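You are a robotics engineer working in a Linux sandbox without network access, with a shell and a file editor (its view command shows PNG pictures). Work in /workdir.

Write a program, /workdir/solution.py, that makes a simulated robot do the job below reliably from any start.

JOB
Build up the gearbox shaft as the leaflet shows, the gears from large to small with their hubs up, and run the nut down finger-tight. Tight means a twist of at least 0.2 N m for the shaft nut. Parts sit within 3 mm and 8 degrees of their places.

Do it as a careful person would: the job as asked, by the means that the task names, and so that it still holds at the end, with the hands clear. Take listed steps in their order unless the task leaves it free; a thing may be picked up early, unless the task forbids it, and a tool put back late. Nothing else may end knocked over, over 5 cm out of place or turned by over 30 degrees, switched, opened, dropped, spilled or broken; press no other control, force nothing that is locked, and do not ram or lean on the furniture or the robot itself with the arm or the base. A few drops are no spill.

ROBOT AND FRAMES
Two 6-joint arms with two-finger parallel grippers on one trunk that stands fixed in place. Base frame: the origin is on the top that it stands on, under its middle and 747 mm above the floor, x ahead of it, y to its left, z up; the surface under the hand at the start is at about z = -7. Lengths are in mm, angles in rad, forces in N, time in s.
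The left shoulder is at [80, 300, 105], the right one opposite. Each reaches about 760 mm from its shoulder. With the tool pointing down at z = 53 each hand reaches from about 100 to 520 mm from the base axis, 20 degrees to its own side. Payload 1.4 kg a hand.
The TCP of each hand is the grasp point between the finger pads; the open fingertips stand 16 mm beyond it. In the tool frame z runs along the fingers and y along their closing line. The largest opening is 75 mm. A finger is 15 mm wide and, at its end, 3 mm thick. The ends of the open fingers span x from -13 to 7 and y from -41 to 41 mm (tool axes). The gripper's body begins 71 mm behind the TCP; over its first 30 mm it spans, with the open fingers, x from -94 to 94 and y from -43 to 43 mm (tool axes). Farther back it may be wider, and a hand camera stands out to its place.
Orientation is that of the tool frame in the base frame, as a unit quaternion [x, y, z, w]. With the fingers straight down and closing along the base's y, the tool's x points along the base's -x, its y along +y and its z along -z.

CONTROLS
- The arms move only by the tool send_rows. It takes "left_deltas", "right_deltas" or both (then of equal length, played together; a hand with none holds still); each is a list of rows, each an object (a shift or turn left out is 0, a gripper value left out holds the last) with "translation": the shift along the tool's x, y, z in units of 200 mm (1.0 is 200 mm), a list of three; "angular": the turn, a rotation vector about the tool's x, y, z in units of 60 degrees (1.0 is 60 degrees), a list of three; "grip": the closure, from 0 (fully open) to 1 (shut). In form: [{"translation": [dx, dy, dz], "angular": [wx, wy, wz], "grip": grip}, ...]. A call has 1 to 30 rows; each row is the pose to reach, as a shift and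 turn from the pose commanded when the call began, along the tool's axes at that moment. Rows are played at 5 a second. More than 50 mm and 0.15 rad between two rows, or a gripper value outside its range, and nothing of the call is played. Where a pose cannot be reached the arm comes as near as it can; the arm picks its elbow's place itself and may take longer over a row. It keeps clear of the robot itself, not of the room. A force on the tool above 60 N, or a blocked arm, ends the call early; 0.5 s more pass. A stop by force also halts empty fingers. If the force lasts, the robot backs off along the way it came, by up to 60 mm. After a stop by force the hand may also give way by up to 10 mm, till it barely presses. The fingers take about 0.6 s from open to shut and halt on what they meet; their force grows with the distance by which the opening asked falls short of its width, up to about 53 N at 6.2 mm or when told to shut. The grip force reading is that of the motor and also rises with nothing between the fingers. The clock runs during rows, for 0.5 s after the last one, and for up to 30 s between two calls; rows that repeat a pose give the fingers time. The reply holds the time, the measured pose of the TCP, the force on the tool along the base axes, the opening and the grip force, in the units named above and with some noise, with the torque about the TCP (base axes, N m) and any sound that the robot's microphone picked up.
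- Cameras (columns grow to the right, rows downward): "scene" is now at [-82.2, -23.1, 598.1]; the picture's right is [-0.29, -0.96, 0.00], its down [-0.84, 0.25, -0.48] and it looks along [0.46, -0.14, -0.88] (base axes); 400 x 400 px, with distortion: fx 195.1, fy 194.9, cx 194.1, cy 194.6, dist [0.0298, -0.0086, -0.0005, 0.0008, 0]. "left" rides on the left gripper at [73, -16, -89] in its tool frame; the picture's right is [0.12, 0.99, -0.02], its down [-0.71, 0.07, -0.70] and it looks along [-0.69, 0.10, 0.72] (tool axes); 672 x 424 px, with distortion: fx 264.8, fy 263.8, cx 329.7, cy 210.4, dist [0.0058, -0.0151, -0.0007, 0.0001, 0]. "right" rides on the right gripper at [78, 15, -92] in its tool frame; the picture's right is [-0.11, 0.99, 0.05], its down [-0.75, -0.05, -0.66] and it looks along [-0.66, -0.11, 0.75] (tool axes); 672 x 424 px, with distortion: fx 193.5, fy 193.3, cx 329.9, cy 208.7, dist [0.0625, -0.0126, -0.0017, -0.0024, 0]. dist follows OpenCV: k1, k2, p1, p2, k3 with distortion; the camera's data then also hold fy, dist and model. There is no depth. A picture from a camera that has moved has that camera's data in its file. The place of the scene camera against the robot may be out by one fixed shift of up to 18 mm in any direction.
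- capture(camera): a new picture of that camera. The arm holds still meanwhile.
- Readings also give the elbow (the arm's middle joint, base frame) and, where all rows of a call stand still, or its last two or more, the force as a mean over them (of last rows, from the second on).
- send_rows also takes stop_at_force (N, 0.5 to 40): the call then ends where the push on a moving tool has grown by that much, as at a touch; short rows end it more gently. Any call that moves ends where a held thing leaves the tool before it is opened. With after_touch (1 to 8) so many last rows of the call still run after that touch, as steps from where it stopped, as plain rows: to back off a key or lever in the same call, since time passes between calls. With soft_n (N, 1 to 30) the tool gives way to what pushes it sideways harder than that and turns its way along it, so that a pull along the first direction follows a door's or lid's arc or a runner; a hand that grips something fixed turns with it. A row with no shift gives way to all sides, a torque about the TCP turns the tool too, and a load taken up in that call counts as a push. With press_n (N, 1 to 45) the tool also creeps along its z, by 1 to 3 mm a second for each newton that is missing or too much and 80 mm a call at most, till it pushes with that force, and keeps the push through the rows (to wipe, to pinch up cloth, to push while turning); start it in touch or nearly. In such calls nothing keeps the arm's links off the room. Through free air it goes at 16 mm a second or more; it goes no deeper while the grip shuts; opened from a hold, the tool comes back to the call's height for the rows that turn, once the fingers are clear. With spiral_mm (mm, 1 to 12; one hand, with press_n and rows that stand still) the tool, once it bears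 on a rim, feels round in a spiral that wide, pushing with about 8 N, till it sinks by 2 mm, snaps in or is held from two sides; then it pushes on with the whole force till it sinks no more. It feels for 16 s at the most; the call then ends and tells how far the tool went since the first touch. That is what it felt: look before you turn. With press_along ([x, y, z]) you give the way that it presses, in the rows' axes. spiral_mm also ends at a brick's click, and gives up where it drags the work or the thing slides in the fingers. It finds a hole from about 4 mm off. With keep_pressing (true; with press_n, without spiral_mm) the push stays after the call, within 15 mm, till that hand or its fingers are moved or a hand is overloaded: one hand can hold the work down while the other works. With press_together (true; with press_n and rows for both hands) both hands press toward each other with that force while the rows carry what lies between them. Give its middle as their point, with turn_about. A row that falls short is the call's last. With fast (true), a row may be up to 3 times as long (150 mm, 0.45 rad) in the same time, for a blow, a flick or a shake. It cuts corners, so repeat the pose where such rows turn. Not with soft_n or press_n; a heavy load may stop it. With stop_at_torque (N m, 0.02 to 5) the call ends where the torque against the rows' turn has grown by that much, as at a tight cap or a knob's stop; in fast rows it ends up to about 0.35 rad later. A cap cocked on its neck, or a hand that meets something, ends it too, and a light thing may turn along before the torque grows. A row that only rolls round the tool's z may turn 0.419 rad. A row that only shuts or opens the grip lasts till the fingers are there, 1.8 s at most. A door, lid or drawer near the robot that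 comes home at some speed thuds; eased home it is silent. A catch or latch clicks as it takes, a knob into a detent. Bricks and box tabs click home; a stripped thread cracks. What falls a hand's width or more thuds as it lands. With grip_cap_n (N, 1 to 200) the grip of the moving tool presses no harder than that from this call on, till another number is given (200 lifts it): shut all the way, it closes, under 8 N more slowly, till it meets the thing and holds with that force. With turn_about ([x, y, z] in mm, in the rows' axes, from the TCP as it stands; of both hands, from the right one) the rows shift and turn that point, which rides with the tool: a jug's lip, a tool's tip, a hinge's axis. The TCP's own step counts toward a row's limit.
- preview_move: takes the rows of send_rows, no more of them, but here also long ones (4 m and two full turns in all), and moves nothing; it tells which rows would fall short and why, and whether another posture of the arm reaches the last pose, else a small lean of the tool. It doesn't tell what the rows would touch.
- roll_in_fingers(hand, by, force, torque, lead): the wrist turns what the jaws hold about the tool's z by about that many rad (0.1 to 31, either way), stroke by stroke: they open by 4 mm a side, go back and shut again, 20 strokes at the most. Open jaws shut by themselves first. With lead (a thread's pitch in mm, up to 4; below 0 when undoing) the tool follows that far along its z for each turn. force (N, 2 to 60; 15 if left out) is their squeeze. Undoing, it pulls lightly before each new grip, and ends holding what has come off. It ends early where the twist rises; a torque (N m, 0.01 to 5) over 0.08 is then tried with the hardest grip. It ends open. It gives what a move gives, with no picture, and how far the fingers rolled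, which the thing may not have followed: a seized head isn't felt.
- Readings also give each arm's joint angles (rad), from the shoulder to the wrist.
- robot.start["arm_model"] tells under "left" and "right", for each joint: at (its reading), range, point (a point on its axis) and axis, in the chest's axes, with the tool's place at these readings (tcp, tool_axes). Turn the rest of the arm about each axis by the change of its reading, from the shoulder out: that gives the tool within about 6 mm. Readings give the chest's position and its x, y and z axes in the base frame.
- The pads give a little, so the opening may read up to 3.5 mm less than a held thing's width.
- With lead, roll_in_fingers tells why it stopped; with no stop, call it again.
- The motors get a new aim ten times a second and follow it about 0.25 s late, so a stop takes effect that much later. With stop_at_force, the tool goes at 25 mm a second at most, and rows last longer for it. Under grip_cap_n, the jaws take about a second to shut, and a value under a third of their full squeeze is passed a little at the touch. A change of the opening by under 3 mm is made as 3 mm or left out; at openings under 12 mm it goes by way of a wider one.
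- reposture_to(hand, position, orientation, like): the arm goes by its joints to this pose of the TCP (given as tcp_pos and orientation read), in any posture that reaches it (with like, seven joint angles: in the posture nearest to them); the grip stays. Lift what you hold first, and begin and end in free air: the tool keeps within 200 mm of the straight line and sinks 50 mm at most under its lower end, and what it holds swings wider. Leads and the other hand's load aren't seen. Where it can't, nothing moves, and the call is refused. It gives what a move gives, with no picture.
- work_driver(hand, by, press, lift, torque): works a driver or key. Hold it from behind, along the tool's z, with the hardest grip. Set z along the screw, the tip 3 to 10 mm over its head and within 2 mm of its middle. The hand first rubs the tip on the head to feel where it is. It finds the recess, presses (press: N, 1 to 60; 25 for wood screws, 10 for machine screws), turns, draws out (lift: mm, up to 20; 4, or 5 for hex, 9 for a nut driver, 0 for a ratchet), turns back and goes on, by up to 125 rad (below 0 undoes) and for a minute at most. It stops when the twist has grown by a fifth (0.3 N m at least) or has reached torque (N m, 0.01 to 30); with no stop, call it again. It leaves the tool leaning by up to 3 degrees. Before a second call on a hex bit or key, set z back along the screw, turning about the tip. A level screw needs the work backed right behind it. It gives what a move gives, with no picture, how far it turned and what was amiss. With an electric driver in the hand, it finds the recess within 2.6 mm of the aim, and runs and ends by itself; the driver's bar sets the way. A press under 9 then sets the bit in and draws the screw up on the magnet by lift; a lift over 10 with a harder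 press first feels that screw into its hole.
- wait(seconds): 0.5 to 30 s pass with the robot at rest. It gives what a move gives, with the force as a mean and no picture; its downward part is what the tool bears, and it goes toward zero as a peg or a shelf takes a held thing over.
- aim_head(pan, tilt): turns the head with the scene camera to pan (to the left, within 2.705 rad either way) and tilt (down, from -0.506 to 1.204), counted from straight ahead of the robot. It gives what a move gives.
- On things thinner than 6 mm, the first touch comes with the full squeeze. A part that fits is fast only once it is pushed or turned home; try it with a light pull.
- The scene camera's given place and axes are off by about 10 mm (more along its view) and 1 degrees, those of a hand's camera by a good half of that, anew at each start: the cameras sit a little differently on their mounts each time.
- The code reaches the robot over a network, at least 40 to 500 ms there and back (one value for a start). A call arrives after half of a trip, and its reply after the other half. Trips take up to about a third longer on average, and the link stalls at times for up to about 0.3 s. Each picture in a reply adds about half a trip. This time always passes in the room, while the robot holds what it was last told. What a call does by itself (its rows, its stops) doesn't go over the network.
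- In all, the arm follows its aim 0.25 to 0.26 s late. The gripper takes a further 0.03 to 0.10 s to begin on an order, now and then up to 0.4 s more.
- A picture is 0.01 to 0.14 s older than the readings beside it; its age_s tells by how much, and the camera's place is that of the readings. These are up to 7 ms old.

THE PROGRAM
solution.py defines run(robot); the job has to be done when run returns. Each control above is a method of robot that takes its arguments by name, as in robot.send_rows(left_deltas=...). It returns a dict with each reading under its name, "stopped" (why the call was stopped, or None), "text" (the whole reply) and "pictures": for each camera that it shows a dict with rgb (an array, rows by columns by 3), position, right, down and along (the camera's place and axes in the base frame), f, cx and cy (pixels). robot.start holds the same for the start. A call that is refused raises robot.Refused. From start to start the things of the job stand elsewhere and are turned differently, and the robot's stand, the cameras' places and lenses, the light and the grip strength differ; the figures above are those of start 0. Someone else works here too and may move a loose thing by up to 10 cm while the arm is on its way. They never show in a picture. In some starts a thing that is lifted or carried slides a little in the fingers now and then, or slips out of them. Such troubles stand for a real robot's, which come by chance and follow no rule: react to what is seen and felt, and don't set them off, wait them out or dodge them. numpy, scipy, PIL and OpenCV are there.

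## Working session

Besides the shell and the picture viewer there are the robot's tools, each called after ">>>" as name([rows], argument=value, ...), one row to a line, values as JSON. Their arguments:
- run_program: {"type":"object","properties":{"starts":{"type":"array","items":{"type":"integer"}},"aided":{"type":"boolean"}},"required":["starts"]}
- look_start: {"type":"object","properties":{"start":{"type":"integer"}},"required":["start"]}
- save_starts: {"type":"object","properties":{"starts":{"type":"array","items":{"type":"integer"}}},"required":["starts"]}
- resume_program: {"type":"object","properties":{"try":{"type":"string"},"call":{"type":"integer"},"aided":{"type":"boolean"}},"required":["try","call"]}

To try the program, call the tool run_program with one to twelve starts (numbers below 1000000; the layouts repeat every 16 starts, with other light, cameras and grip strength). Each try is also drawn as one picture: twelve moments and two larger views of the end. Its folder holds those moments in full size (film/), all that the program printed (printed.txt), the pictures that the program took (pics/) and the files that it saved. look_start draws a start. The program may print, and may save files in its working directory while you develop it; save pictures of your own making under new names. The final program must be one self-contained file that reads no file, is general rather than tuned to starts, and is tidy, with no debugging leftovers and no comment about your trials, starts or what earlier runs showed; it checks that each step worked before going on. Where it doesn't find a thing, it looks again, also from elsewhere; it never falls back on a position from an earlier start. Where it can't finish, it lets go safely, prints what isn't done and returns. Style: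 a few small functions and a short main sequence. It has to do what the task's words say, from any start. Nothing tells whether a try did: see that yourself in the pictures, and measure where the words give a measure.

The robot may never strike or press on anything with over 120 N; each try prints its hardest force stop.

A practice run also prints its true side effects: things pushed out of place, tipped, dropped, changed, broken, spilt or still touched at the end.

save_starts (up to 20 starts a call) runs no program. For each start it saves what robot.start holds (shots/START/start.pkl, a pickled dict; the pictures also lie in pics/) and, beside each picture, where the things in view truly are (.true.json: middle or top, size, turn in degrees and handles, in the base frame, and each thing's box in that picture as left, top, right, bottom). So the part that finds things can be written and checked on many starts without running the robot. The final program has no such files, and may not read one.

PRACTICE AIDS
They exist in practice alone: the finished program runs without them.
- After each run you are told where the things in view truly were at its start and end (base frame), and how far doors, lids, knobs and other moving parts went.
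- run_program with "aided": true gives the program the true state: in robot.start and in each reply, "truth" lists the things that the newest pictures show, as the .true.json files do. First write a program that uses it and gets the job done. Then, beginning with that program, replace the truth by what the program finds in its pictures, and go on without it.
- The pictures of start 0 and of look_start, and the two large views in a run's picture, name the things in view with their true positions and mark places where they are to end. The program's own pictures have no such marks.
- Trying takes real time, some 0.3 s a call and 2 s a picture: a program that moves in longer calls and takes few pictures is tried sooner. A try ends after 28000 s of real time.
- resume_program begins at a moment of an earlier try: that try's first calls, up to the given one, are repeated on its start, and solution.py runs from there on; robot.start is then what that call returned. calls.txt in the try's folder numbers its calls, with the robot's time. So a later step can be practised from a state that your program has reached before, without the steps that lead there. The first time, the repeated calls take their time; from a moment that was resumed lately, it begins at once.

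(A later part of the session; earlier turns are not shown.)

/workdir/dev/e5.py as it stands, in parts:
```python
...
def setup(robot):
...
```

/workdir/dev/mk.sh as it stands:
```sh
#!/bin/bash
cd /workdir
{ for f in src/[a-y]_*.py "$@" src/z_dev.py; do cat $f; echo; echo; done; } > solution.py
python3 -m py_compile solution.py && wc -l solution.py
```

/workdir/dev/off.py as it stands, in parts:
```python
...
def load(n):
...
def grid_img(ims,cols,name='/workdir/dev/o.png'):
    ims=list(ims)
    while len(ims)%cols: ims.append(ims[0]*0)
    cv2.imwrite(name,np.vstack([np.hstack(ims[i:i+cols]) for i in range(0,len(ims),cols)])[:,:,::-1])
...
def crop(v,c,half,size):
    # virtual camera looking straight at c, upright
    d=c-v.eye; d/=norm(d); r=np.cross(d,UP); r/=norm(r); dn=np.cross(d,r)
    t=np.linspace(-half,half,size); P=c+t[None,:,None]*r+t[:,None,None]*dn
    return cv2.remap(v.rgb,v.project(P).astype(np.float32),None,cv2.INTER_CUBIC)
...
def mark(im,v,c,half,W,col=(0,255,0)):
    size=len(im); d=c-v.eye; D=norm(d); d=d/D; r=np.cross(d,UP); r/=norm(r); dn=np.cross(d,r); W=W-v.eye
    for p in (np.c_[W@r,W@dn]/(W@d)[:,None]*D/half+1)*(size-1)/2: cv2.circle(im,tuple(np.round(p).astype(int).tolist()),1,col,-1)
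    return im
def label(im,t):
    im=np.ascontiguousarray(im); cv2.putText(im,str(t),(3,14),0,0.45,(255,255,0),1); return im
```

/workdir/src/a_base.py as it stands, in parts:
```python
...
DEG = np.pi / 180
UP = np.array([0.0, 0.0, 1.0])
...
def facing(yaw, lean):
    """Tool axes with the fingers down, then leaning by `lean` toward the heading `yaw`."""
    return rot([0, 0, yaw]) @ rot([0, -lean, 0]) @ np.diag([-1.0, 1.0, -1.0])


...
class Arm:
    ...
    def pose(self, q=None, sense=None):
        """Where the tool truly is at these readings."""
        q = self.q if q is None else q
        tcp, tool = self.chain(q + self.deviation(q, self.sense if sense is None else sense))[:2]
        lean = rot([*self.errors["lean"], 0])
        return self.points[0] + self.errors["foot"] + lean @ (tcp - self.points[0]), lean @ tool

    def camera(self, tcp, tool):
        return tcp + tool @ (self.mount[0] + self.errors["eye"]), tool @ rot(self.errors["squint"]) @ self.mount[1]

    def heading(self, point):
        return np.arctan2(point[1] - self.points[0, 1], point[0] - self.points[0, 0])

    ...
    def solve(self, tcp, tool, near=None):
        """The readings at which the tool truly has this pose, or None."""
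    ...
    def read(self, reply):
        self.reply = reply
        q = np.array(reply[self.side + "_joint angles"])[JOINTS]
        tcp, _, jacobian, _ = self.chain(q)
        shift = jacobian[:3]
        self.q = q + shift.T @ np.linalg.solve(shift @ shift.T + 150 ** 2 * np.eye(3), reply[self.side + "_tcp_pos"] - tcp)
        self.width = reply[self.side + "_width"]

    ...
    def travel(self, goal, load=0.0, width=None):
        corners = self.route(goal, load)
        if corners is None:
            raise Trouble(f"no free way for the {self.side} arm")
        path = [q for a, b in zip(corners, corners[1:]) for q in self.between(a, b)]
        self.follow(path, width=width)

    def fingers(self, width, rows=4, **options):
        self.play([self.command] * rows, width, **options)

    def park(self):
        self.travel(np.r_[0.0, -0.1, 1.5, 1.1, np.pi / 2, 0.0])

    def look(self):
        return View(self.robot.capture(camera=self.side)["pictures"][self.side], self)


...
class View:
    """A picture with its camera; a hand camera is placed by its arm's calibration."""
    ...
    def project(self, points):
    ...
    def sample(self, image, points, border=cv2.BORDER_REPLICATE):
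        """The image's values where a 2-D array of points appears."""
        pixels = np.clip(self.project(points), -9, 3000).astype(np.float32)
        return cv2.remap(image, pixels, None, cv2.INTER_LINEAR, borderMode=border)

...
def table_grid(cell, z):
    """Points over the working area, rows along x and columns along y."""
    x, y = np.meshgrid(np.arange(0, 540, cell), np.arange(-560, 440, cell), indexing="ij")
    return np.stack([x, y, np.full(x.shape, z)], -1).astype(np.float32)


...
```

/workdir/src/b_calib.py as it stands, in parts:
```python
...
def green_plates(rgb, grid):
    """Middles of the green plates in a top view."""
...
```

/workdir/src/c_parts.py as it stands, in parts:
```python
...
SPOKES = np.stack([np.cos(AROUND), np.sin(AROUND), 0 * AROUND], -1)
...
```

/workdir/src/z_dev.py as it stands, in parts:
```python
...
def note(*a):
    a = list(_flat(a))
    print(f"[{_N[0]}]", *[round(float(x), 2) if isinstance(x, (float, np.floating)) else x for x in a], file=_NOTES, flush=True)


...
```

```bash
cd /workdir && cat runs/012_start2/notes.txt | tr -s ' ' | cut -c1-230
```

```text
[6] large bearing hover 0 [ 0.22 -0.08 0. ] 0.49
[8] down [-1.05 -2.16 0.76] ( [120.75 -42.65 15.96] [ 0.4 -2.2 8.3] [ 0.17 0.97 0.93 -1.51 -0.87 -0.87] 63.7 ) 1
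[9] shut ( [120.27 -42.27 15.97] [ 0.7 -1. 5. ] [ 0.17 0.96 0.93 -1.45 -0.64 -0.76] 43.5 ) ( [116.0, -35.0, 5.0] -84.0 0 )
[11] lifted 2 ( [119.08 -46.02 71.29] [-0.7 0. -4.3] [-0.06 -1.15 -1.26 0.33 -0.57 -0.53] 43.5 ) [-1. -1. -1. 1. -1. -1.] ( [115.0, -38.0, 60.0] -84.0 1 ) [ 0.28 -0. 18.32] [-0.3 0.16 18.47] [-0.44 0.39 0.13] 0.54
[12] above [ 0.01 -0. -0.58 -0.16 0.07 0.12] [-1. 1. -1. 1. -1. -1.] ( [300.36 -3.66 214.07] [-4.4 -4.6 -5.5] [-0.34 0.8 -1.38 0.52 -0.65 -0.6 ] 43.5 )
[13] sag [-0.11 -0.69 -0.11 -0.49 -0.09 0.01] ( [300.76 -2.53 211.79] [2. 1.6 1.3] [-0.11 -0.69 -0.11 -0.49 -0.09 0.01] 43.5 )
[15] h 28 3 [ 0.25 -0.29 -3.84] [-0.6 0.49 0.07] ( [302.03 -2.2 212.98] [ 0.5 0.9 -2.9] [-0.4 -1.92 -1.02 -1.26 -0.76 -0.58] 43.5 ) ( [300.0, 8.0, 201.0] -110.0 0 ) [-0.38 0.21 18.74] [ 0.2 0.8 -25.85] 0.56
[17] h 10 4 [ 0.85 0.01 -1.74] [-0.2 0.41 -0.17] ( [302.63 -1.91 197.08] [3.9 4.9 2.9] [-0.28 -1.94 0.9 -1.39 -0.62 0.54] 43.5 ) ( [300.0, 9.0, 186.0] -110.0 0 ) [-0.4 0.22 18.76] [ 0.52 0.61 -25.99] 0.56
[19] h -8 5 [ 1.35 0.25 -2.09] ( [303.12 -1.67 178.73] [4.2 4.3 2.6] [ 0.13 -2.28 1.35 -1.67 0.59 0.7 ] 43.5 ) ( [301.0, 9.0, 167.0] -110.0 0 )
[21] h -16 6 [ 0.37 0.16 -1.87] ( [302.15 -1.76 170.96] [4.9 3.8 2.9] [ 0.3 -1.73 0.62 -1.09 0.68 0.66] 43.5 ) ( [300.0, 9.0, 159.0] -110.0 0 )
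[23] h -22 7 [-0.21 -0.06 -1.8 ] ( [301.56 -1.97 165.03] [4.4 4.5 3.2] [ 0.26 -1.66 0.56 -1.15 0.71 0.66] 43.5 ) ( [300.0, 8.0, 154.0] -110.0 0 )
[25] h -28 8 [ 0.13 0.18 -2.17] ( [301.9 -1.74 158.66] [6.3 4. 2.7] [ 0.29 -1.7 0.52 -1.01 0.7 0.56] 43.5 ) ( [300.0, 9.0, 147.0] -110.0 1 )
[27] h -36 9 [ 0.16 -0.1 -1.24] ( [301.94 -2.02 151.58] [3.3 4.8 1.3] [ 0.32 -1.56 0.52 -1.02 0.7 -0.75] 43.5 ) ( [299.0, 9.0, 140.0] -110.0 1 )
[29] h -45 10 [-0.05 0.17 0.57] ( [301.73 -1.74 144.39] [3.5 3.6 1.9] [ 0.2 -1.6 0.99 -1.43 0.54 -0.88] 43.5 ) ( [300.0, 9.0, 133.0] -110.0 1 )
[31] h -55 11 [0.12 0.18 0.13] ( [301.89 -1.74 133.95] [3.7 5.1 2.3] [ 0.22 -1.69 1.01 -1.44 0.55 -0.86] 43.5 ) ( [300.0, 9.0, 123.0] -110.0 1 )
[33] h -62 12 [0.19 0.36 0.21] ( [301.96 -1.56 127.03] [4.1 4. 2.1] [ 0.2 -1.7 1.04 -1.43 0.52 -0.85] 43.5 ) ( [300.0, 9.0, 116.0] -110.0 1 )
[35] h -68 13 [-0.06 0.18 -0.11] ( [301.71 -1.74 120.72] [4.2 3.7 1.3] [ 0.17 -1.67 0.93 -1.39 -0.73 -0.78] 43.5 ) ( [299.0, 8.0, 109.0] -110.0 0 )
[37] h -74 14 [-0.83 0.53 -1.04] ( [300.95 -1.39 113.78] [4.3 4.5 1.2] [ 0.06 -1.59 0.62 -1.12 -0.91 -0.78] 43.5 ) ( [299.0, 9.0, 102.0] -110.0 1 )
[39] h -80 15 [-0.59 0.61 -1.08] ( [301.19 -1.31 107.74] [3.5 4.5 2. ] [-0.31 -1.57 0.57 -1. -0.92 -0.77] 43.5 ) ( [299.0, 9.0, 96.0] -110.0 1 )
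[41] h -86 16 [-0.15 0. 0.57] ( [301.62 -1.92 103.39] [2.2 4.3 1.2] [-0.31 -1.42 0.73 -1.23 -0.41 -0.64] 43.5 ) ( [299.0, 8.0, 92.0] -109.0 1 )
[43] let go 17 ( [299.0, 9.0, 33.0] -84.0 0 )
[45] out 18 ( [299.0, 9.0, 33.0] -84.0 0 )
[48] large gear hover 19 [-0.02 0.28 0. ] 0.54
[50] down [-0.11 0.01 2.79] ( [437.43 211.75 23.48] [ 0.6 -0.3 2.6] [ 0.38 1.35 0.66 -0.69 0.76 -0.81] 51.8 ) 20
[51] shut ( [437.42 211.73 23.4 ] [1. 0.1 3.1] [ 0.41 1.33 0.66 -0.68 0.86 -0.8 ] 31.4 ) ( [432.0, 218.0, 8.0] -47.0 0 )
[53] lifted 21 ( [427.98 213.56 66.39] [-1.1 0.5 -6.2] [ 0.23 -2.29 -2.07 0.12 0.62 -0.68] 31.4 ) [ 1. -1. -1. 1. 1. -1.] ( [421.0, 220.0, 50.0] -47.0 4 ) [ 5.57 0. 24.64] [ 5.19 0.16 25.18] [ 0.85 3.67 -0.25] 0.5
[54] above [-0.2 -0.56 0.02 -1.95 0.26 1.15] [ 1. 1. -1. 1. -1. -1.] ( [297.92 13.25 220.2 ] [-1.1 0.9 -3. ] [ 0.15 0.24 -0.78 -1.27 -0.46 0.43] 31.4 )
[55] sag [-0.1 -0.99 -0.8 -0.86 -0.13 0.06] ( [300.89 11.33 214.45] [ 0.6 -0.2 -3.3] [-0.1 -0.99 -0.8 -0.86 -0.13 0.06] 31.4 )
[57] h 28 22 [-1.6 0.11 -6.38] [ 1.13 1.18 -0.22] ( [301.3 8.47 218.81] [-0.6 -0.4 -5.6] [ 0.15 -2.66 -1.59 -2.27 -0.65 -0.59] 31.4 ) ( [297.0, 9.0, 202.0] -84.0 2 ) [ 5.25 0.1 24.98] [ 1.54 1.54 -37.29] 0.4
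[59] h 10 23 [-0.83 -0.89 -2.17] [ 0.52 0.4 -0.27] ( [302.07 7.47 205.01] [ 5.1 -5.5 1.3] [ 0.06 -2.37 0.35 -1.99 0.41 -0.57] 31.4 ) ( [298.0, 8.0, 188.0] -84.0 1 ) [ 5.28 0.16 25. ] [ 1.13 0.78 -37.33] 0.4
[61] h -8 24 [-0.18 0.15 -1.73] ( [302.72 8.51 187.45] [ 3.4 -4.6 0. ] [-0.14 -2.13 0.14 -1.81 0.61 0.78] 31.4 ) ( [299.0, 9.0, 171.0] -84.0 1 )
[63] h -16 25 [ 2.17 1.01 -1.75] ( [305.07 9.37 179.43] [ 4.4 -5. 1.1] [-0.11 -2.39 0.47 -1.93 0.59 0.84] 31.4 ) ( [301.0, 10.0, 163.0] -84.0 1 )
[65] h -22 26 [2.77 0.5 4.16] ( [305.68 8.86 179.34] [ 4.1 -4.6 1.9] [ 0.31 -1.92 1.03 -2.03 0.6 0.85] 31.4 ) ( [302.0, 9.0, 163.0] -84.0 0 )
[67] h -28 27 [ 2.01 -0.63 9.89] ( [304.91 7.73 179.07] [ 3.5 -2.6 2.3] [ 0.41 -0.93 0.82 -1.49 0.51 0.74] 31.4 ) ( [302.0, 8.0, 163.0] -84.0 1 )
[69] let go 28 ( [299.0, 9.0, 49.0] -93.0 0 )
[71] out 29 ( [299.0, 9.0, 49.0] -93.0 0 )
[74] medium splined gear hover 30 [0.08 0.07 0. ] 0.44
[76] down [0.44 1.64 3.21] ( [222.62 -26.35 23.95] [-0.1 0. 4.3] [ 0.27 0.84 1.55 -1.38 -0.7 -0.64] 51.5 ) 31
[77] shut ( [223.22 -24.72 23.93] [2. 2.2 6.8] [ 0.27 0.85 1.42 -0.77 -0.59 -0.64] 31.4 ) ( [220.0, -17.0, 8.0] -143.0 0 )
[79] lifted 32 ( [219.18 -32.27 72.15] [-0.2 -0.1 -7.1] [ 0.4 -1.68 -2.02 0.18 0.63 -0.35] 31.4 ) [ 1. -1. -1. 1. 1. -1.] ( [215.0, -26.0, 55.0] -142.0 3 ) [ 8.99 -0. 23.63] [ 6.9 0.13 23.69] [-3.9 2.04 0.03] 0.44
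[80] above [-0. -0.8 -0.95 -0.85 -0.27 0.18] [-1. 1. -1. 1. 1. -1.] ( [300.98 -1.04 214.23] [-5. -4. -6.8] [-0.35 -0. -1.75 -0.17 0.45 -0.54] 31.4 )
[81] sag [-0.06 -0.74 -1.07 -0.46 -0.02 0.17] ( [300.86 0.62 214.4 ] [ 1.4 2.6 -1. ] [-0.06 -0.74 -1.07 -0.46 -0.02 0.17] 31.4 )
[83] h 28 33 [ 0.43 -0.98 -5.1 ] [-1.04 0.67 0.12] ( [304.98 0.58 219.42] [-0.2 0. -5.8] [-0.33 -2.25 -1.8 -1.59 0.66 1.01] 31.4 ) ( [301.0, 9.0, 202.0] -151.0 2 ) [ 6.54 0.28 24.12] [-2.12 1.9 -8.38] 0.45
[85] h 10 34 [ 1.52 -0.74 -2.2 ] [-0.64 0.42 -0.36] ( [306.08 0.82 204.32] [4.5 5.3 2. ] [ 0.17 -2.3 0.33 -1.79 0.56 0.77] 31.4 ) ( [302.0, 10.0, 187.0] -151.0 1 ) [ 6.36 0.23 24.32] [-1.61 1.67 -8.83] 0.45
[87] h -8 35 [ 1.05 -0.41 -1.84] ( [305.6 1.15 186.68] [4.9 4.4 1.8] [ 0.4 -2.47 0.71 -2.08 -0.68 0.68] 31.4 ) ( [302.0, 10.0, 169.0] -151.0 2 )
[89] h -16 36 [-1.05 -0.73 -2.64] ( [303.51 0.83 177.88] [5.2 5.1 1.4] [ 0.33 -2.25 0.26 -2.06 -0.55 -0.63] 31.4 ) ( [300.0, 9.0, 161.0] -151.0 2 )
[91] h -22 37 [-1.02 -0.68 -3.23] ( [303.54 0.88 171.29] [4.2 5.3 1.6] [ 0.33 -2.19 0.04 -1.85 0.67 -0.76] 31.4 ) ( [300.0, 9.0, 154.0] -151.0 2 )
[93] h -28 38 [-1.26 -0.54 -1.69] ( [303.29 1.02 166.83] [4.3 5.3 0.3] [ 0.24 -2.39 0.68 -2.43 0.76 -0.75] 31.4 ) ( [299.0, 9.0, 149.0] -151.0 2 )
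[95] h -36 39 [-1.14 -0.94 -3.26] ( [303.41 0.62 157.26] [5. 5.1 1.3] [ 0.26 -2.56 0.59 -2.45 0.71 -0.74] 31.4 ) ( [300.0, 9.0, 140.0] -151.0 2 )
[97] h -45 40 [-1.15 -1.07 -2.78] ( [303.4 0.49 148.74] [4.4 3.8 0.5] [ 0.28 -2.52 0.63 -2.5 0.71 -0.73] 31.4 ) ( [300.0, 9.0, 131.0] -151.0 2 )
[99] h -55 41 [-0.94 -1.17 -2.42] ( [303.62 0.39 139.1 ] [3.2 4.9 1.3] [ 0.31 -2.57 0.78 -2.64 0.71 -0.71] 31.4 ) ( [300.0, 9.0, 122.0] -151.0 2 )
[101] h -62 42 [-0.96 -0.99 -1.66] ( [303.59 0.57 132.86] [ 3.8 4.9 -0.1] [ 0.25 -2.34 0.61 -2.41 0.63 -0.71] 31.4 ) ( [300.0, 9.0, 115.0] -151.0 2 )
[103] h -68 43 [-1.16 -1.17 -2.44] ( [303.39 0.39 126.08] [ 4.8 3.7 -0.9] [ 0.24 -2.18 0.21 -2.07 0.59 -0.8 ] 31.4 ) ( [300.0, 9.0, 109.0] -151.0 2 )
[105] h -74 44 [-1.12 -1.03 -1.26] ( [303.43 0.53 121.26] [4. 4.9 0.5] [ 0.21 -2.15 0.42 -2.24 -0.65 -0.63] 31.4 ) ( [300.0, 9.0, 104.0] -151.0 2 )
[107] h -80 45 [-1.15 -0.95 -0.83] ( [303.41 0.61 115.69] [4.2 4.9 0.3] [ 0.21 -2.06 0.39 -2.19 -0.85 -0.68] 31.4 ) ( [300.0, 9.0, 98.0] -151.0 2 )
[109] h -86 46 [-1.31 -0.89 -0.95] ( [303.24 0.67 109.57] [ 3.8 4.5 -0.4] [ 0.23 -1.98 0.25 -2.06 -0.74 -0.67] 31.4 ) ( [300.0, 9.0, 92.0] -151.0 1 )
[111] let go 47 ( [299.0, 9.0, 68.0] -150.0 0 )
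[113] out 48 ( [299.0, 9.0, 68.0] -150.0 0 )
[116] brass sleeve hover 49 [0.27 0.66 0. ] 0.48
[118] down [17.84 -2.87 18.94] ( [382.74 52.69 36.37] [2.2 2.7 8.5] [ 0.78 2.28 2.22 0.74 -1.2 -0.14] 60.8 ) 50
[119] shut ( [376.07 48.63 29.89] [ 0.8 -0.3 5.6] [ 0.15 1.67 1.77 0.86 -0.22 -0.2 ] 0.0 ) ( [370.0, 69.0, 6.0] -5.0 0 )
[121] lifted 51 ( [374.04 49.14 84.57] [-3.8 2.2 -2.3] [-0.27 0.34 -1.19 0.74 -0.81 0.6 ] 0.0 ) [-1. 1. -1. 1. -1. 1.] ( [370.0, 69.0, 6.0] -5.0 0 ) [21.27 -0. 23.61] [22.26 -1.11 23.45] [5.11 6.4 0.21] 0.06
[122] above [-0.14 0.2 -0.65 0.18 0.16 0.4 ] [ 1. 1. -1. 1. -1. -1.] ( [314.35 -1.87 228.93] [-3.9 5.2 -5.8] [ 0.21 1. -1.45 0.86 -0.56 -0.32] 0.0 )
[123] sag [ 0.2 -0.31 -0.78 0.03 -0.03 0.01] ( [316.51 -0.27 224.76] [-0.5 -0.6 -0.6] [ 0.2 -0.31 -0.78 0.03 -0.03 0.01] 0.0 )
[125] h 28 52 [ 0. -2.14 0.24] [-0.15 -0.1 -0.22] ( [314.33 -5.49 230.78] [ 0.5 -0.3 -2.8] [ 0.36 -1.35 -1.17 0.76 -0.72 -0.7 ] 0.0 ) ( [370.0, 69.0, 6.0] -5.0 0 ) [21.8 0.83 23.01] [ 3.92 4.16 -11.24] 0.11
[127] h 10 53 [-1. -2.63 2.53] [-0.34 -0.35 -0.57] ( [313.32 -5.98 215.08] [ 5.3 -4.7 4.7] [-0.19 -1.16 0.56 -0.68 -0.71 -0.5 ] 0.0 ) ( [370.0, 69.0, 6.0] -5.0 0 ) [20.37 1.54 21.83] [ 5.1 5.92 -11.59] 0.11
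[129] h -8 54 [ 0.48 -1.53 2.21] ( [314.8 -4.88 196.76] [ 3.7 -5.3 3.8] [-0.23 -0.86 0.04 -0.21 -0.69 0.79] 0.0 ) ( [370.0, 69.0, 6.0] -5.0 0 )
[131] h -16 55 [ 0.4 -1.92 1.91] ( [314.73 -5.28 188.46] [ 1.2 -2. 1.3] [-0.24 -1.06 0.26 -0.38 -0.67 0.67] 0.0 ) ( [370.0, 69.0, 6.0] -5.0 0 )
[133] h -22 56 [ 0.79 -2.77 3.92] ( [315.12 -6.12 184.46] [ 4.5 -4. 3.6] [-0.23 -1.25 0.95 -0.74 -0.55 0.68] 0.0 ) ( [370.0, 69.0, 6.0] -5.0 0 )
[135] h -28 57 [ 0.59 -2.45 2.09] ( [314.91 -5.8 176.63] [ 4.2 -4.8 4.1] [-0.24 -1.4 0.81 -0.8 0.68 0.7 ] 0.0 ) ( [370.0, 69.0, 6.0] -5.0 0 )
[137] h -36 58 [ 1.05 -2.62 4.07] ( [315.37 -5.97 170.62] [ 3.3 -5.5 3.3] [-0.19 -1.43 1.27 -1.09 0.89 0.7 ] 0.0 ) ( [370.0, 69.0, 6.0] -5.0 0 )
[139] h -45 59 [ 3.02 -5.19 6.43] ( [317.34 -8.54 163.97] [ 3.6 -5.8 3.1] [-0.22 -0.87 0.73 0.25 0.86 0.66] 0.0 ) ( [370.0, 69.0, 6.0] -5.0 0 )
[141] h -55 60 [ 4.69 -7.14 11.43] ( [319.02 -10.5 158.98] [ 2.8 -3.3 3.5] [-0.21 -0.45 1.04 0.67 0.87 0.68] 0.0 ) ( [370.0, 69.0, 6.0] -5.0 0 )
[143] let go 61 ( [370.0, 69.0, 6.0] -5.0 0 )
[145] out 62 ( [370.0, 69.0, 6.0] -5.0 0 )
[146] cpu 4.38 views 63
```

```bash
cd /workdir && cat > dev/v.py <<'EOF'
# usage: v.py run cols scale k k k
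exec(open('/workdir/dev/off.py').read())
room,arms,views,log=load(sys.argv[1])
s=float(sys.argv[3])
grid_img([label(cv2.resize(views[int(k)].rgb[::-1,::-1],None,fx=s,fy=s,interpolation=cv2.INTER_AREA if s<1 else cv2.INTER_CUBIC),k) for k in sys.argv[4:]],int(sys.argv[2]))
EOF
python3 dev/v.py 12 3 0.7 3 16 17 18 22 27 33 48 50
```

```text
(no output)
```

View /workdir/dev/o.png

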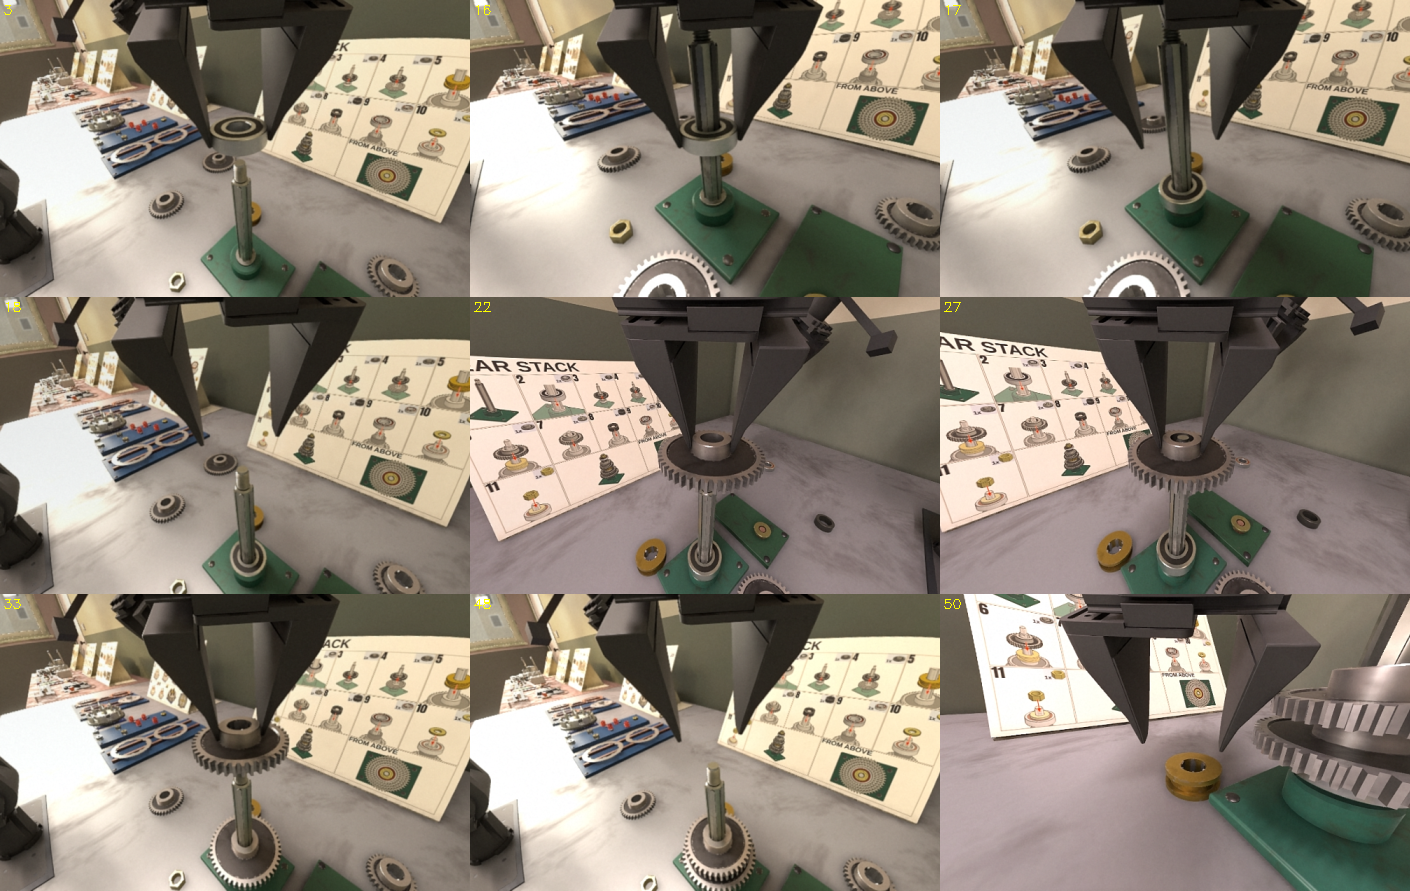

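```bash
cd /workdir && cat > dev/t.py <<'EOF'
exec(open('/workdir/dev/off.py').read())
import json
ims=[]
for s in range(16):
    S=pickle.load(open(f'shots/{s}/start.pkl','rb'))
    v=View(S['pictures']['scene'])
    T=json.load(open(glob.glob(f'shots/{s}/pics/*scene.true.json')[0]))
    T=T if isinstance(T,list) else T.get('things',T)
    l=[t for t in T if t['name']=='gear stack leaflet'][0]
    c=np.array(l.get('centre',l.get('middle')));a=np.radians(l['yaw'])
    r=np.array([np.cos(a),np.sin(a),0]); f=np.cross(UP,r); u=UP*np.cos(.35)+f*np.sin(.35)
    X,Y=np.meshgrid(np.linspace(-215,215,380),np.linspace(110,-145,226))
    P=c-f*47+X[...,None]*r+Y[...,None]*u
    ims.append(label(cv2.remap(v.rgb,v.project(P).astype(np.float32),None,cv2.INTER_CUBIC),s))
grid_img(ims,4)
EOF
python3 dev/t.py
```

```text
Traceback (most recent call last):
  File "/workdir/dev/t.py", line 9, in <module>
    l=[t for t in T if t['name']=='gear stack leaflet'][0]
      ~~~~~~~~~~~~~~~~~~~~~~~~~~~~~~~~~~~~~~~~~~~~~~~~~^^^
IndexError: list index out of range
```

View /workdir/dev/o.png

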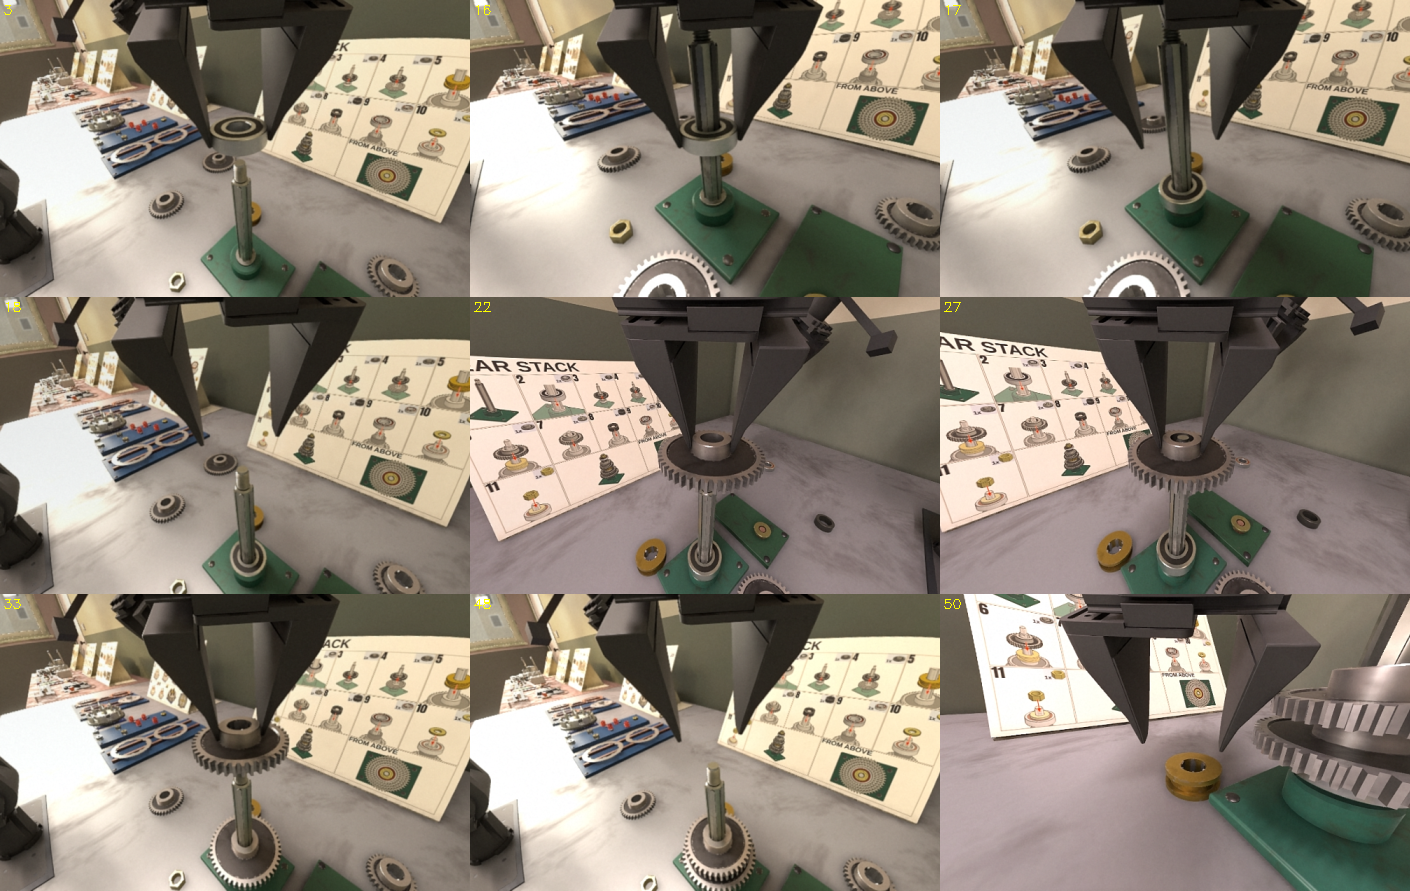

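```bash
cd /workdir && cat > dev/t.py <<'EOF'
exec(open('/workdir/dev/off.py').read())
ims=[]
for s in range(16):
    S=pickle.load(open(f'shots/{s}/start.pkl','rb'))
    v=View(S['pictures']['scene'])
    grid=table_grid(2,3); g=max(green_plates(v.sample(v.rgb,grid),grid),key=lambda p:p[:,1].max()).mean(0)
    c=np.array([g[0]+255,g[1]+10,120])
    r=np.array([0,-1,0]); f=np.cross(UP,r); u=UP*np.cos(.35)+f*np.sin(.35)
    X,Y=np.meshgrid(np.linspace(-235,235,380),np.linspace(110,-145,206))
    P=c+X[...,None]*r+Y[...,None]*u
    ims.append(label(cv2.remap(v.rgb,v.project(P).astype(np.float32),None,cv2.INTER_CUBIC),s))
grid_img(ims,4)
EOF
python3 dev/t.py
```

```text
(no output)
```

View /workdir/dev/o.png

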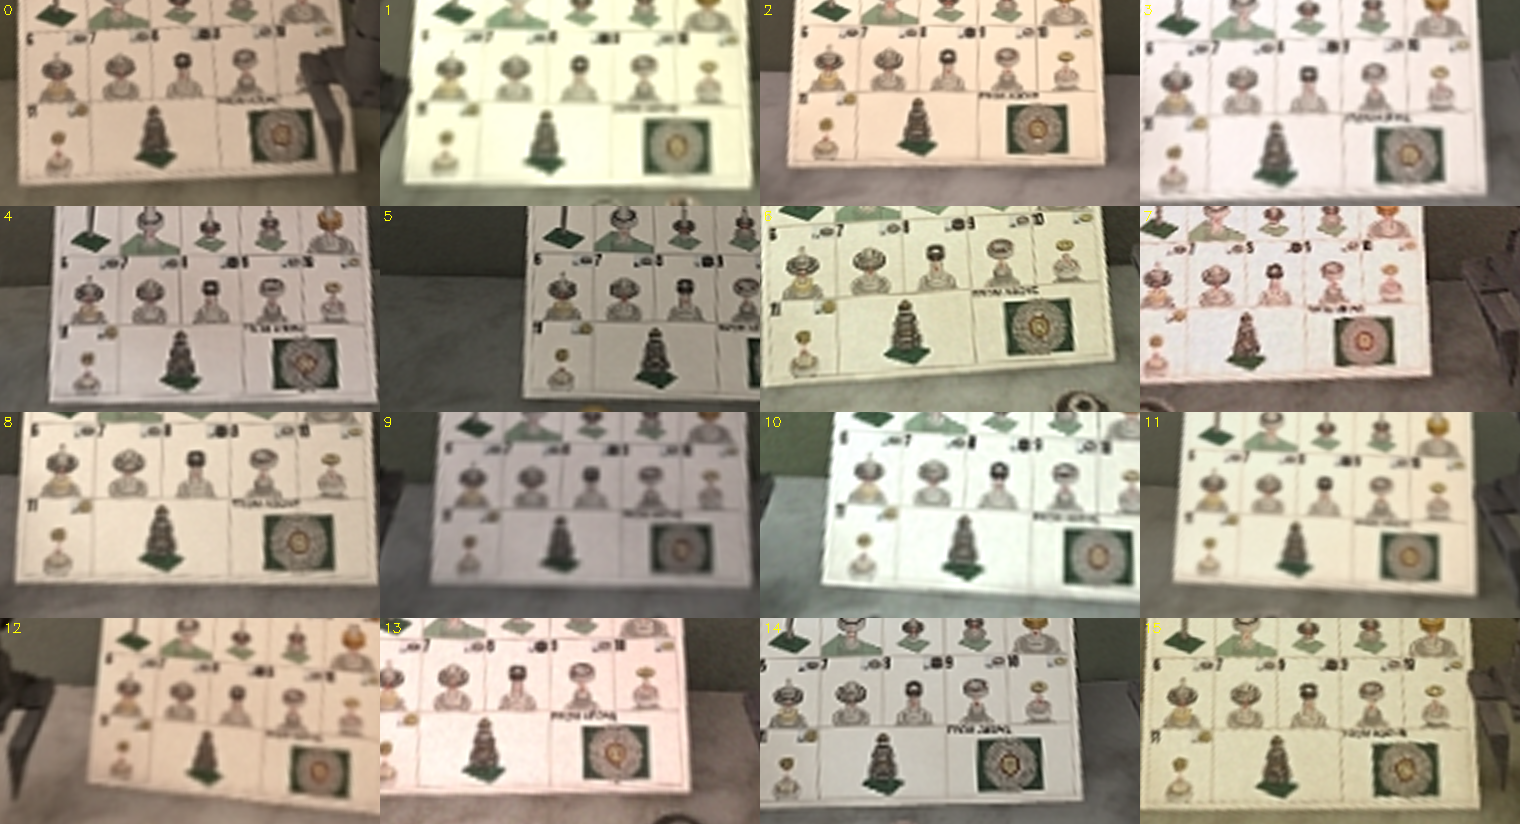

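```bash
cd /workdir && sed -n '1,/^def run/p' dev/e5.py | head -n -1 > dev/common.py && cat > dev/e6.py <<'EOF'
def run(robot):
    room, (L, R), parts = setup(robot)
    for a in (L, R):
        a.park()
    T = facing(-65 * DEG, 58 * DEG)
    L.travel(L.solve(np.array([215, 20, 250]) - T @ L.mount[0], T))
    p = np.array([300, -190, 110.])
    for yaw in (-100, -56, -10, 34, 80, 110):
        q = R.solve(p, facing(R.heading(p) + yaw * DEG, 0))
        if q is None: continue
        R.travel(q)
        for w in (75, 20):
            R.fingers(w)
            v = L.look(); v.other = R.pose()
            note(yaw, w, v.k)
EOF
dev/mk.sh dev/cal2.py dev/common.py dev/e6.py
```

```text
745 solution.py
```

>>> run_program(starts=[2], aided=true)

```text
start 2: the program ran to its end; ended at 59 s after 35 calls; force stops 0; side effects: none; picture: runs/013_start2/film.png
truly, at the start (base frame, mm): large ball bearing middle [117.0, -35.0, 5.0], turned -84.0 degrees; large gear middle [432.0, 218.0, 8.0], turned -47.0 degrees; medium splined gear middle [219.0, -21.0, 8.0], turned -143.0 degrees; brass selector sleeve middle [361.0, 57.0, 6.0], turned -5.0 degrees; medium plain gear middle [276.0, 192.0, 8.0], turned -69.0 degrees; small gear middle [408.0, -137.0, 8.0], turned 125.0 degrees; black spacer middle [214.0, -206.0, 5.0], turned 64.0 degrees; small ball bearing middle [371.0, -285.0, 4.0], turned 76.0 degrees; shaft washer middle [275.0, -96.0, 18.0], turned -90.0 degrees; shaft nut middle [223.0, 59.0, 3.0], turned 158.0 degrees; toothed steel plate middle [410.0, 423.0, 18.0], turned -74.0 degrees; toothed steel plate middle [293.0, 422.0, 18.0], turned -90.0 degrees; clutch spring middle [408.0, 530.0, 24.0], turned -83.0 degrees; knurled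 spring nut middle [307.0, 533.0, 19.0], turned -104.0 degrees; clutch spring middle [362.0, 560.0, 24.0], turned -93.0 degrees; brass thrust button middle [459.0, 572.0, 12.0], turned -90.0 degrees
truly, at the end (base frame, mm): large ball bearing middle [117.0, -35.0, 5.0], turned -84.0 degrees; large gear middle [432.0, 218.0, 8.0], turned -47.0 degrees; medium splined gear middle [219.0, -21.0, 8.0], turned -143.0 degrees; brass selector sleeve middle [361.0, 57.0, 6.0], turned -5.0 degrees; medium plain gear middle [276.0, 192.0, 8.0], turned -69.0 degrees; small gear middle [408.0, -137.0, 8.0], turned 125.0 degrees; black spacer middle [214.0, -206.0, 5.0], turned 64.0 degrees; small ball bearing middle [371.0, -285.0, 4.0], turned 76.0 degrees; shaft washer middle [275.0, -96.0, 18.0], turned -90.0 degrees; shaft nut middle [223.0, 59.0, 3.0], turned 158.0 degrees; gear stack leaflet middle [632.0, 23.0, 125.0], turned -89.0 degrees
```

```bash
cd /workdir && cat runs/013_start2/notes.txt | tr '\n' ';'; cat > dev/t.py <<'EOF'
exec(open('/workdir/dev/off.py').read())
room,arms,views,log=load(13)
ims=[]
for v in [views[k] for k in (0,2,3,4,6,7,8,10)]:
    tcp,T=v.other; c=tcp+T@[0,0,-80]
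    im=crop(v,c,135,380).copy()
    ims.append(label(im,v.k))
grid_img(ims,4)
EOF
python3 dev/t.py
```

```text
[8] -100 75 0;[10] -100 20 1;[13] -56 75 2;[15] -56 20 3;[18] -10 75 4;[20] -10 20 5;[23] 34 75 6;[25] 34 20 7;[28] 80 75 8;[30] 80 20 9;[33] 110 75 10;[35] 110 20 11;[35] cpu 0.62 views 12;
```

View /workdir/dev/o.png

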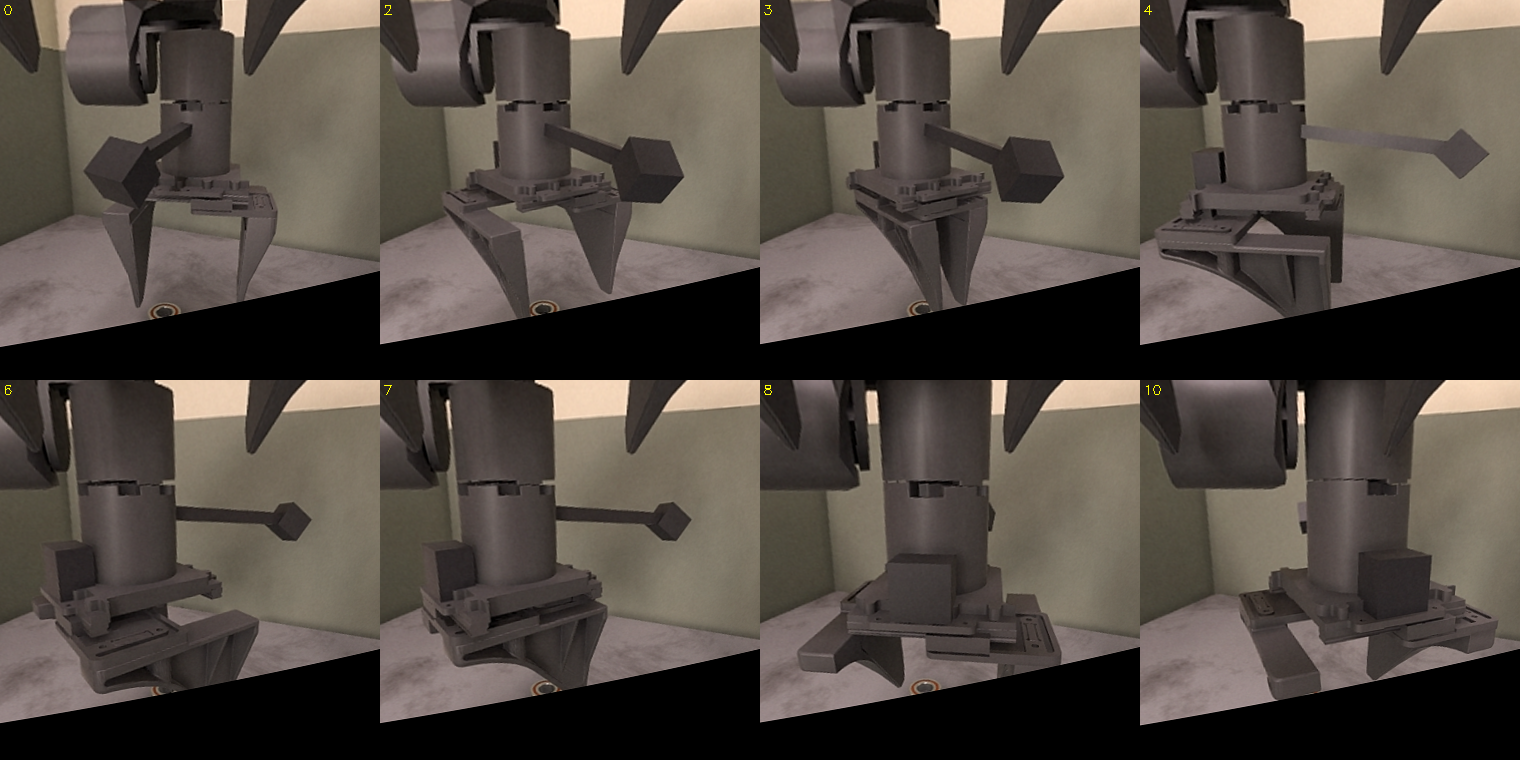

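```bash
cd /workdir && cat > dev/t.py <<'EOF'
exec(open('/workdir/dev/off.py').read())
room,arms,views,log=load(13)
R=arms['right']
def box(x,y,z):
    P=[]
    for a in itertools.product(x,y,z):
        for b in itertools.product(x,y,z):
            if (np.array(a)!=b).sum()==1: P+=list(np.linspace(a,b,12))
    return np.array(P)
def poly(*p): return np.vstack([np.linspace(a,b,12) for a,b in zip(p,p[1:]+p[:1])])
ims=[]
for v in [views[k] for k in (0,4,5,6,8,9)]:
    tcp,T=v.other; c=tcp+T@[-10,0,-70]; h=37.5 if v.k%2==0 else 10
    im=(crop(v,c,120,500)*1.3).clip(0,255).astype(np.uint8)
    mark(im,v,c,120,tcp+box((-90,4),(-42,42),(-87,-71))@T.T)
    for s in (1,-1):
        mark(im,v,c,120,tcp+poly((5,h,15),(-5,h,15),(-20,h,-20),(-45,h,-45),(-90,h,-55),(-90,h,-63),(6,h,-63))*[1,s,1]@T.T,(255,0,0))
        mark(im,v,c,120,tcp+poly((5,h+3,15),(-5,h+3,15),(-20,h+13,-20),(-45,h+20,-45),(-90,h+22,-55),(-90,h+22,-63),(6,h+22,-63),(6,h+22,-50))*[1,s,1]@T.T,(255,255,0))
    for z in (-90,-135,-180): mark(im,v,c,120,tcp+(SPOKES[::2]*29+[-44,0,z])@T.T,(0,255,255))
    e,F=R.camera(tcp,T)
    mark(im,v,c,120,e+box((-13,13),(-13,13),(-28,-2))@F.T,(255,0,255))
    ims.append(label(im,v.k))
grid_img(ims,3)
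EOF
python3 dev/t.py
```

```text
Traceback (most recent call last):
  File "/workdir/dev/t.py", line 3, in <module>
    R=arms['right']
      ~~~~^^^^^^^^^
KeyError: 'right'
```

View /workdir/dev/o.png

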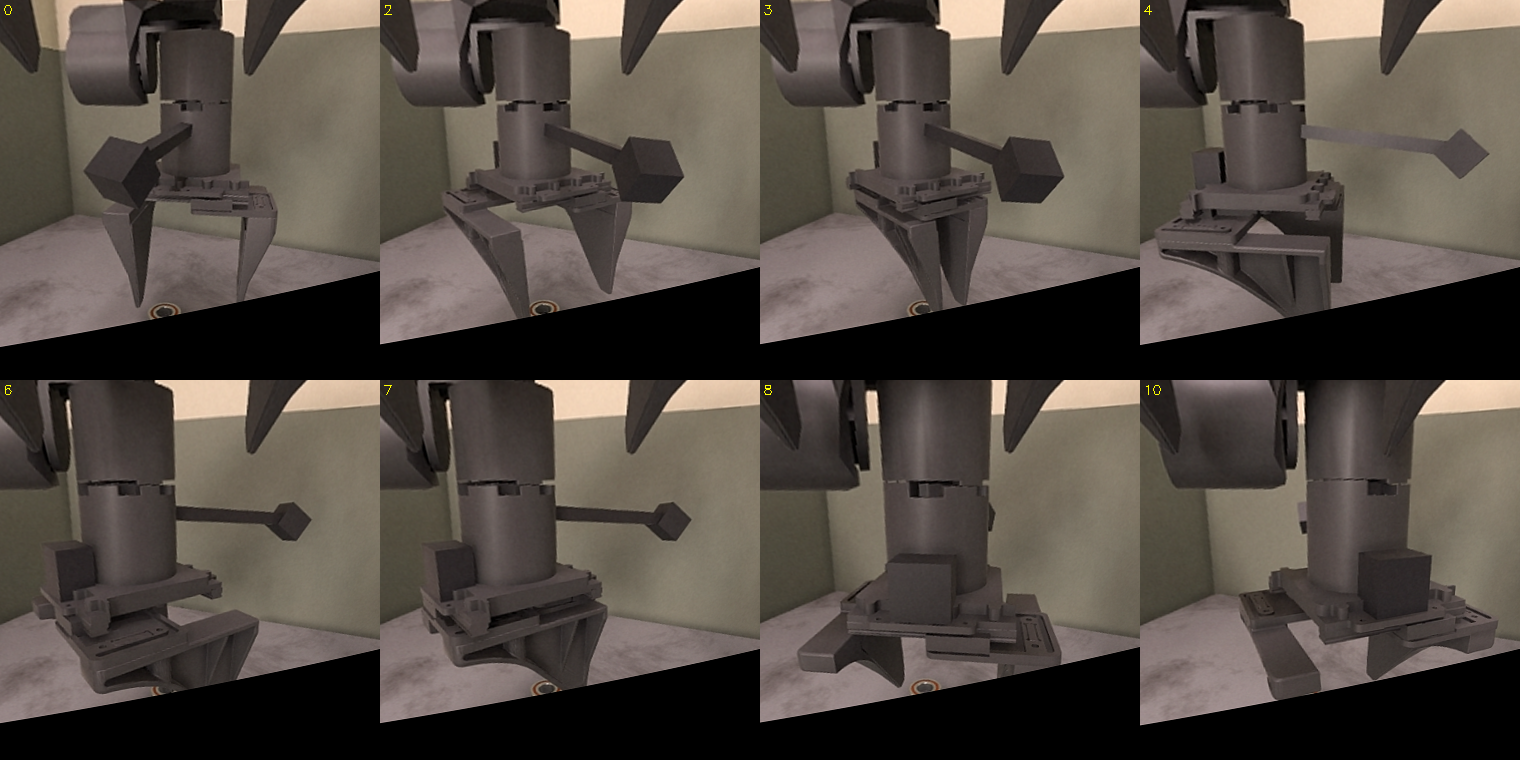

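```bash
cd /workdir && sed -i "s/R=arms\['right'\]/R=load(12)[1]['right']/" dev/t.py && python3 dev/t.py && echo ok
```

```text
ok
```

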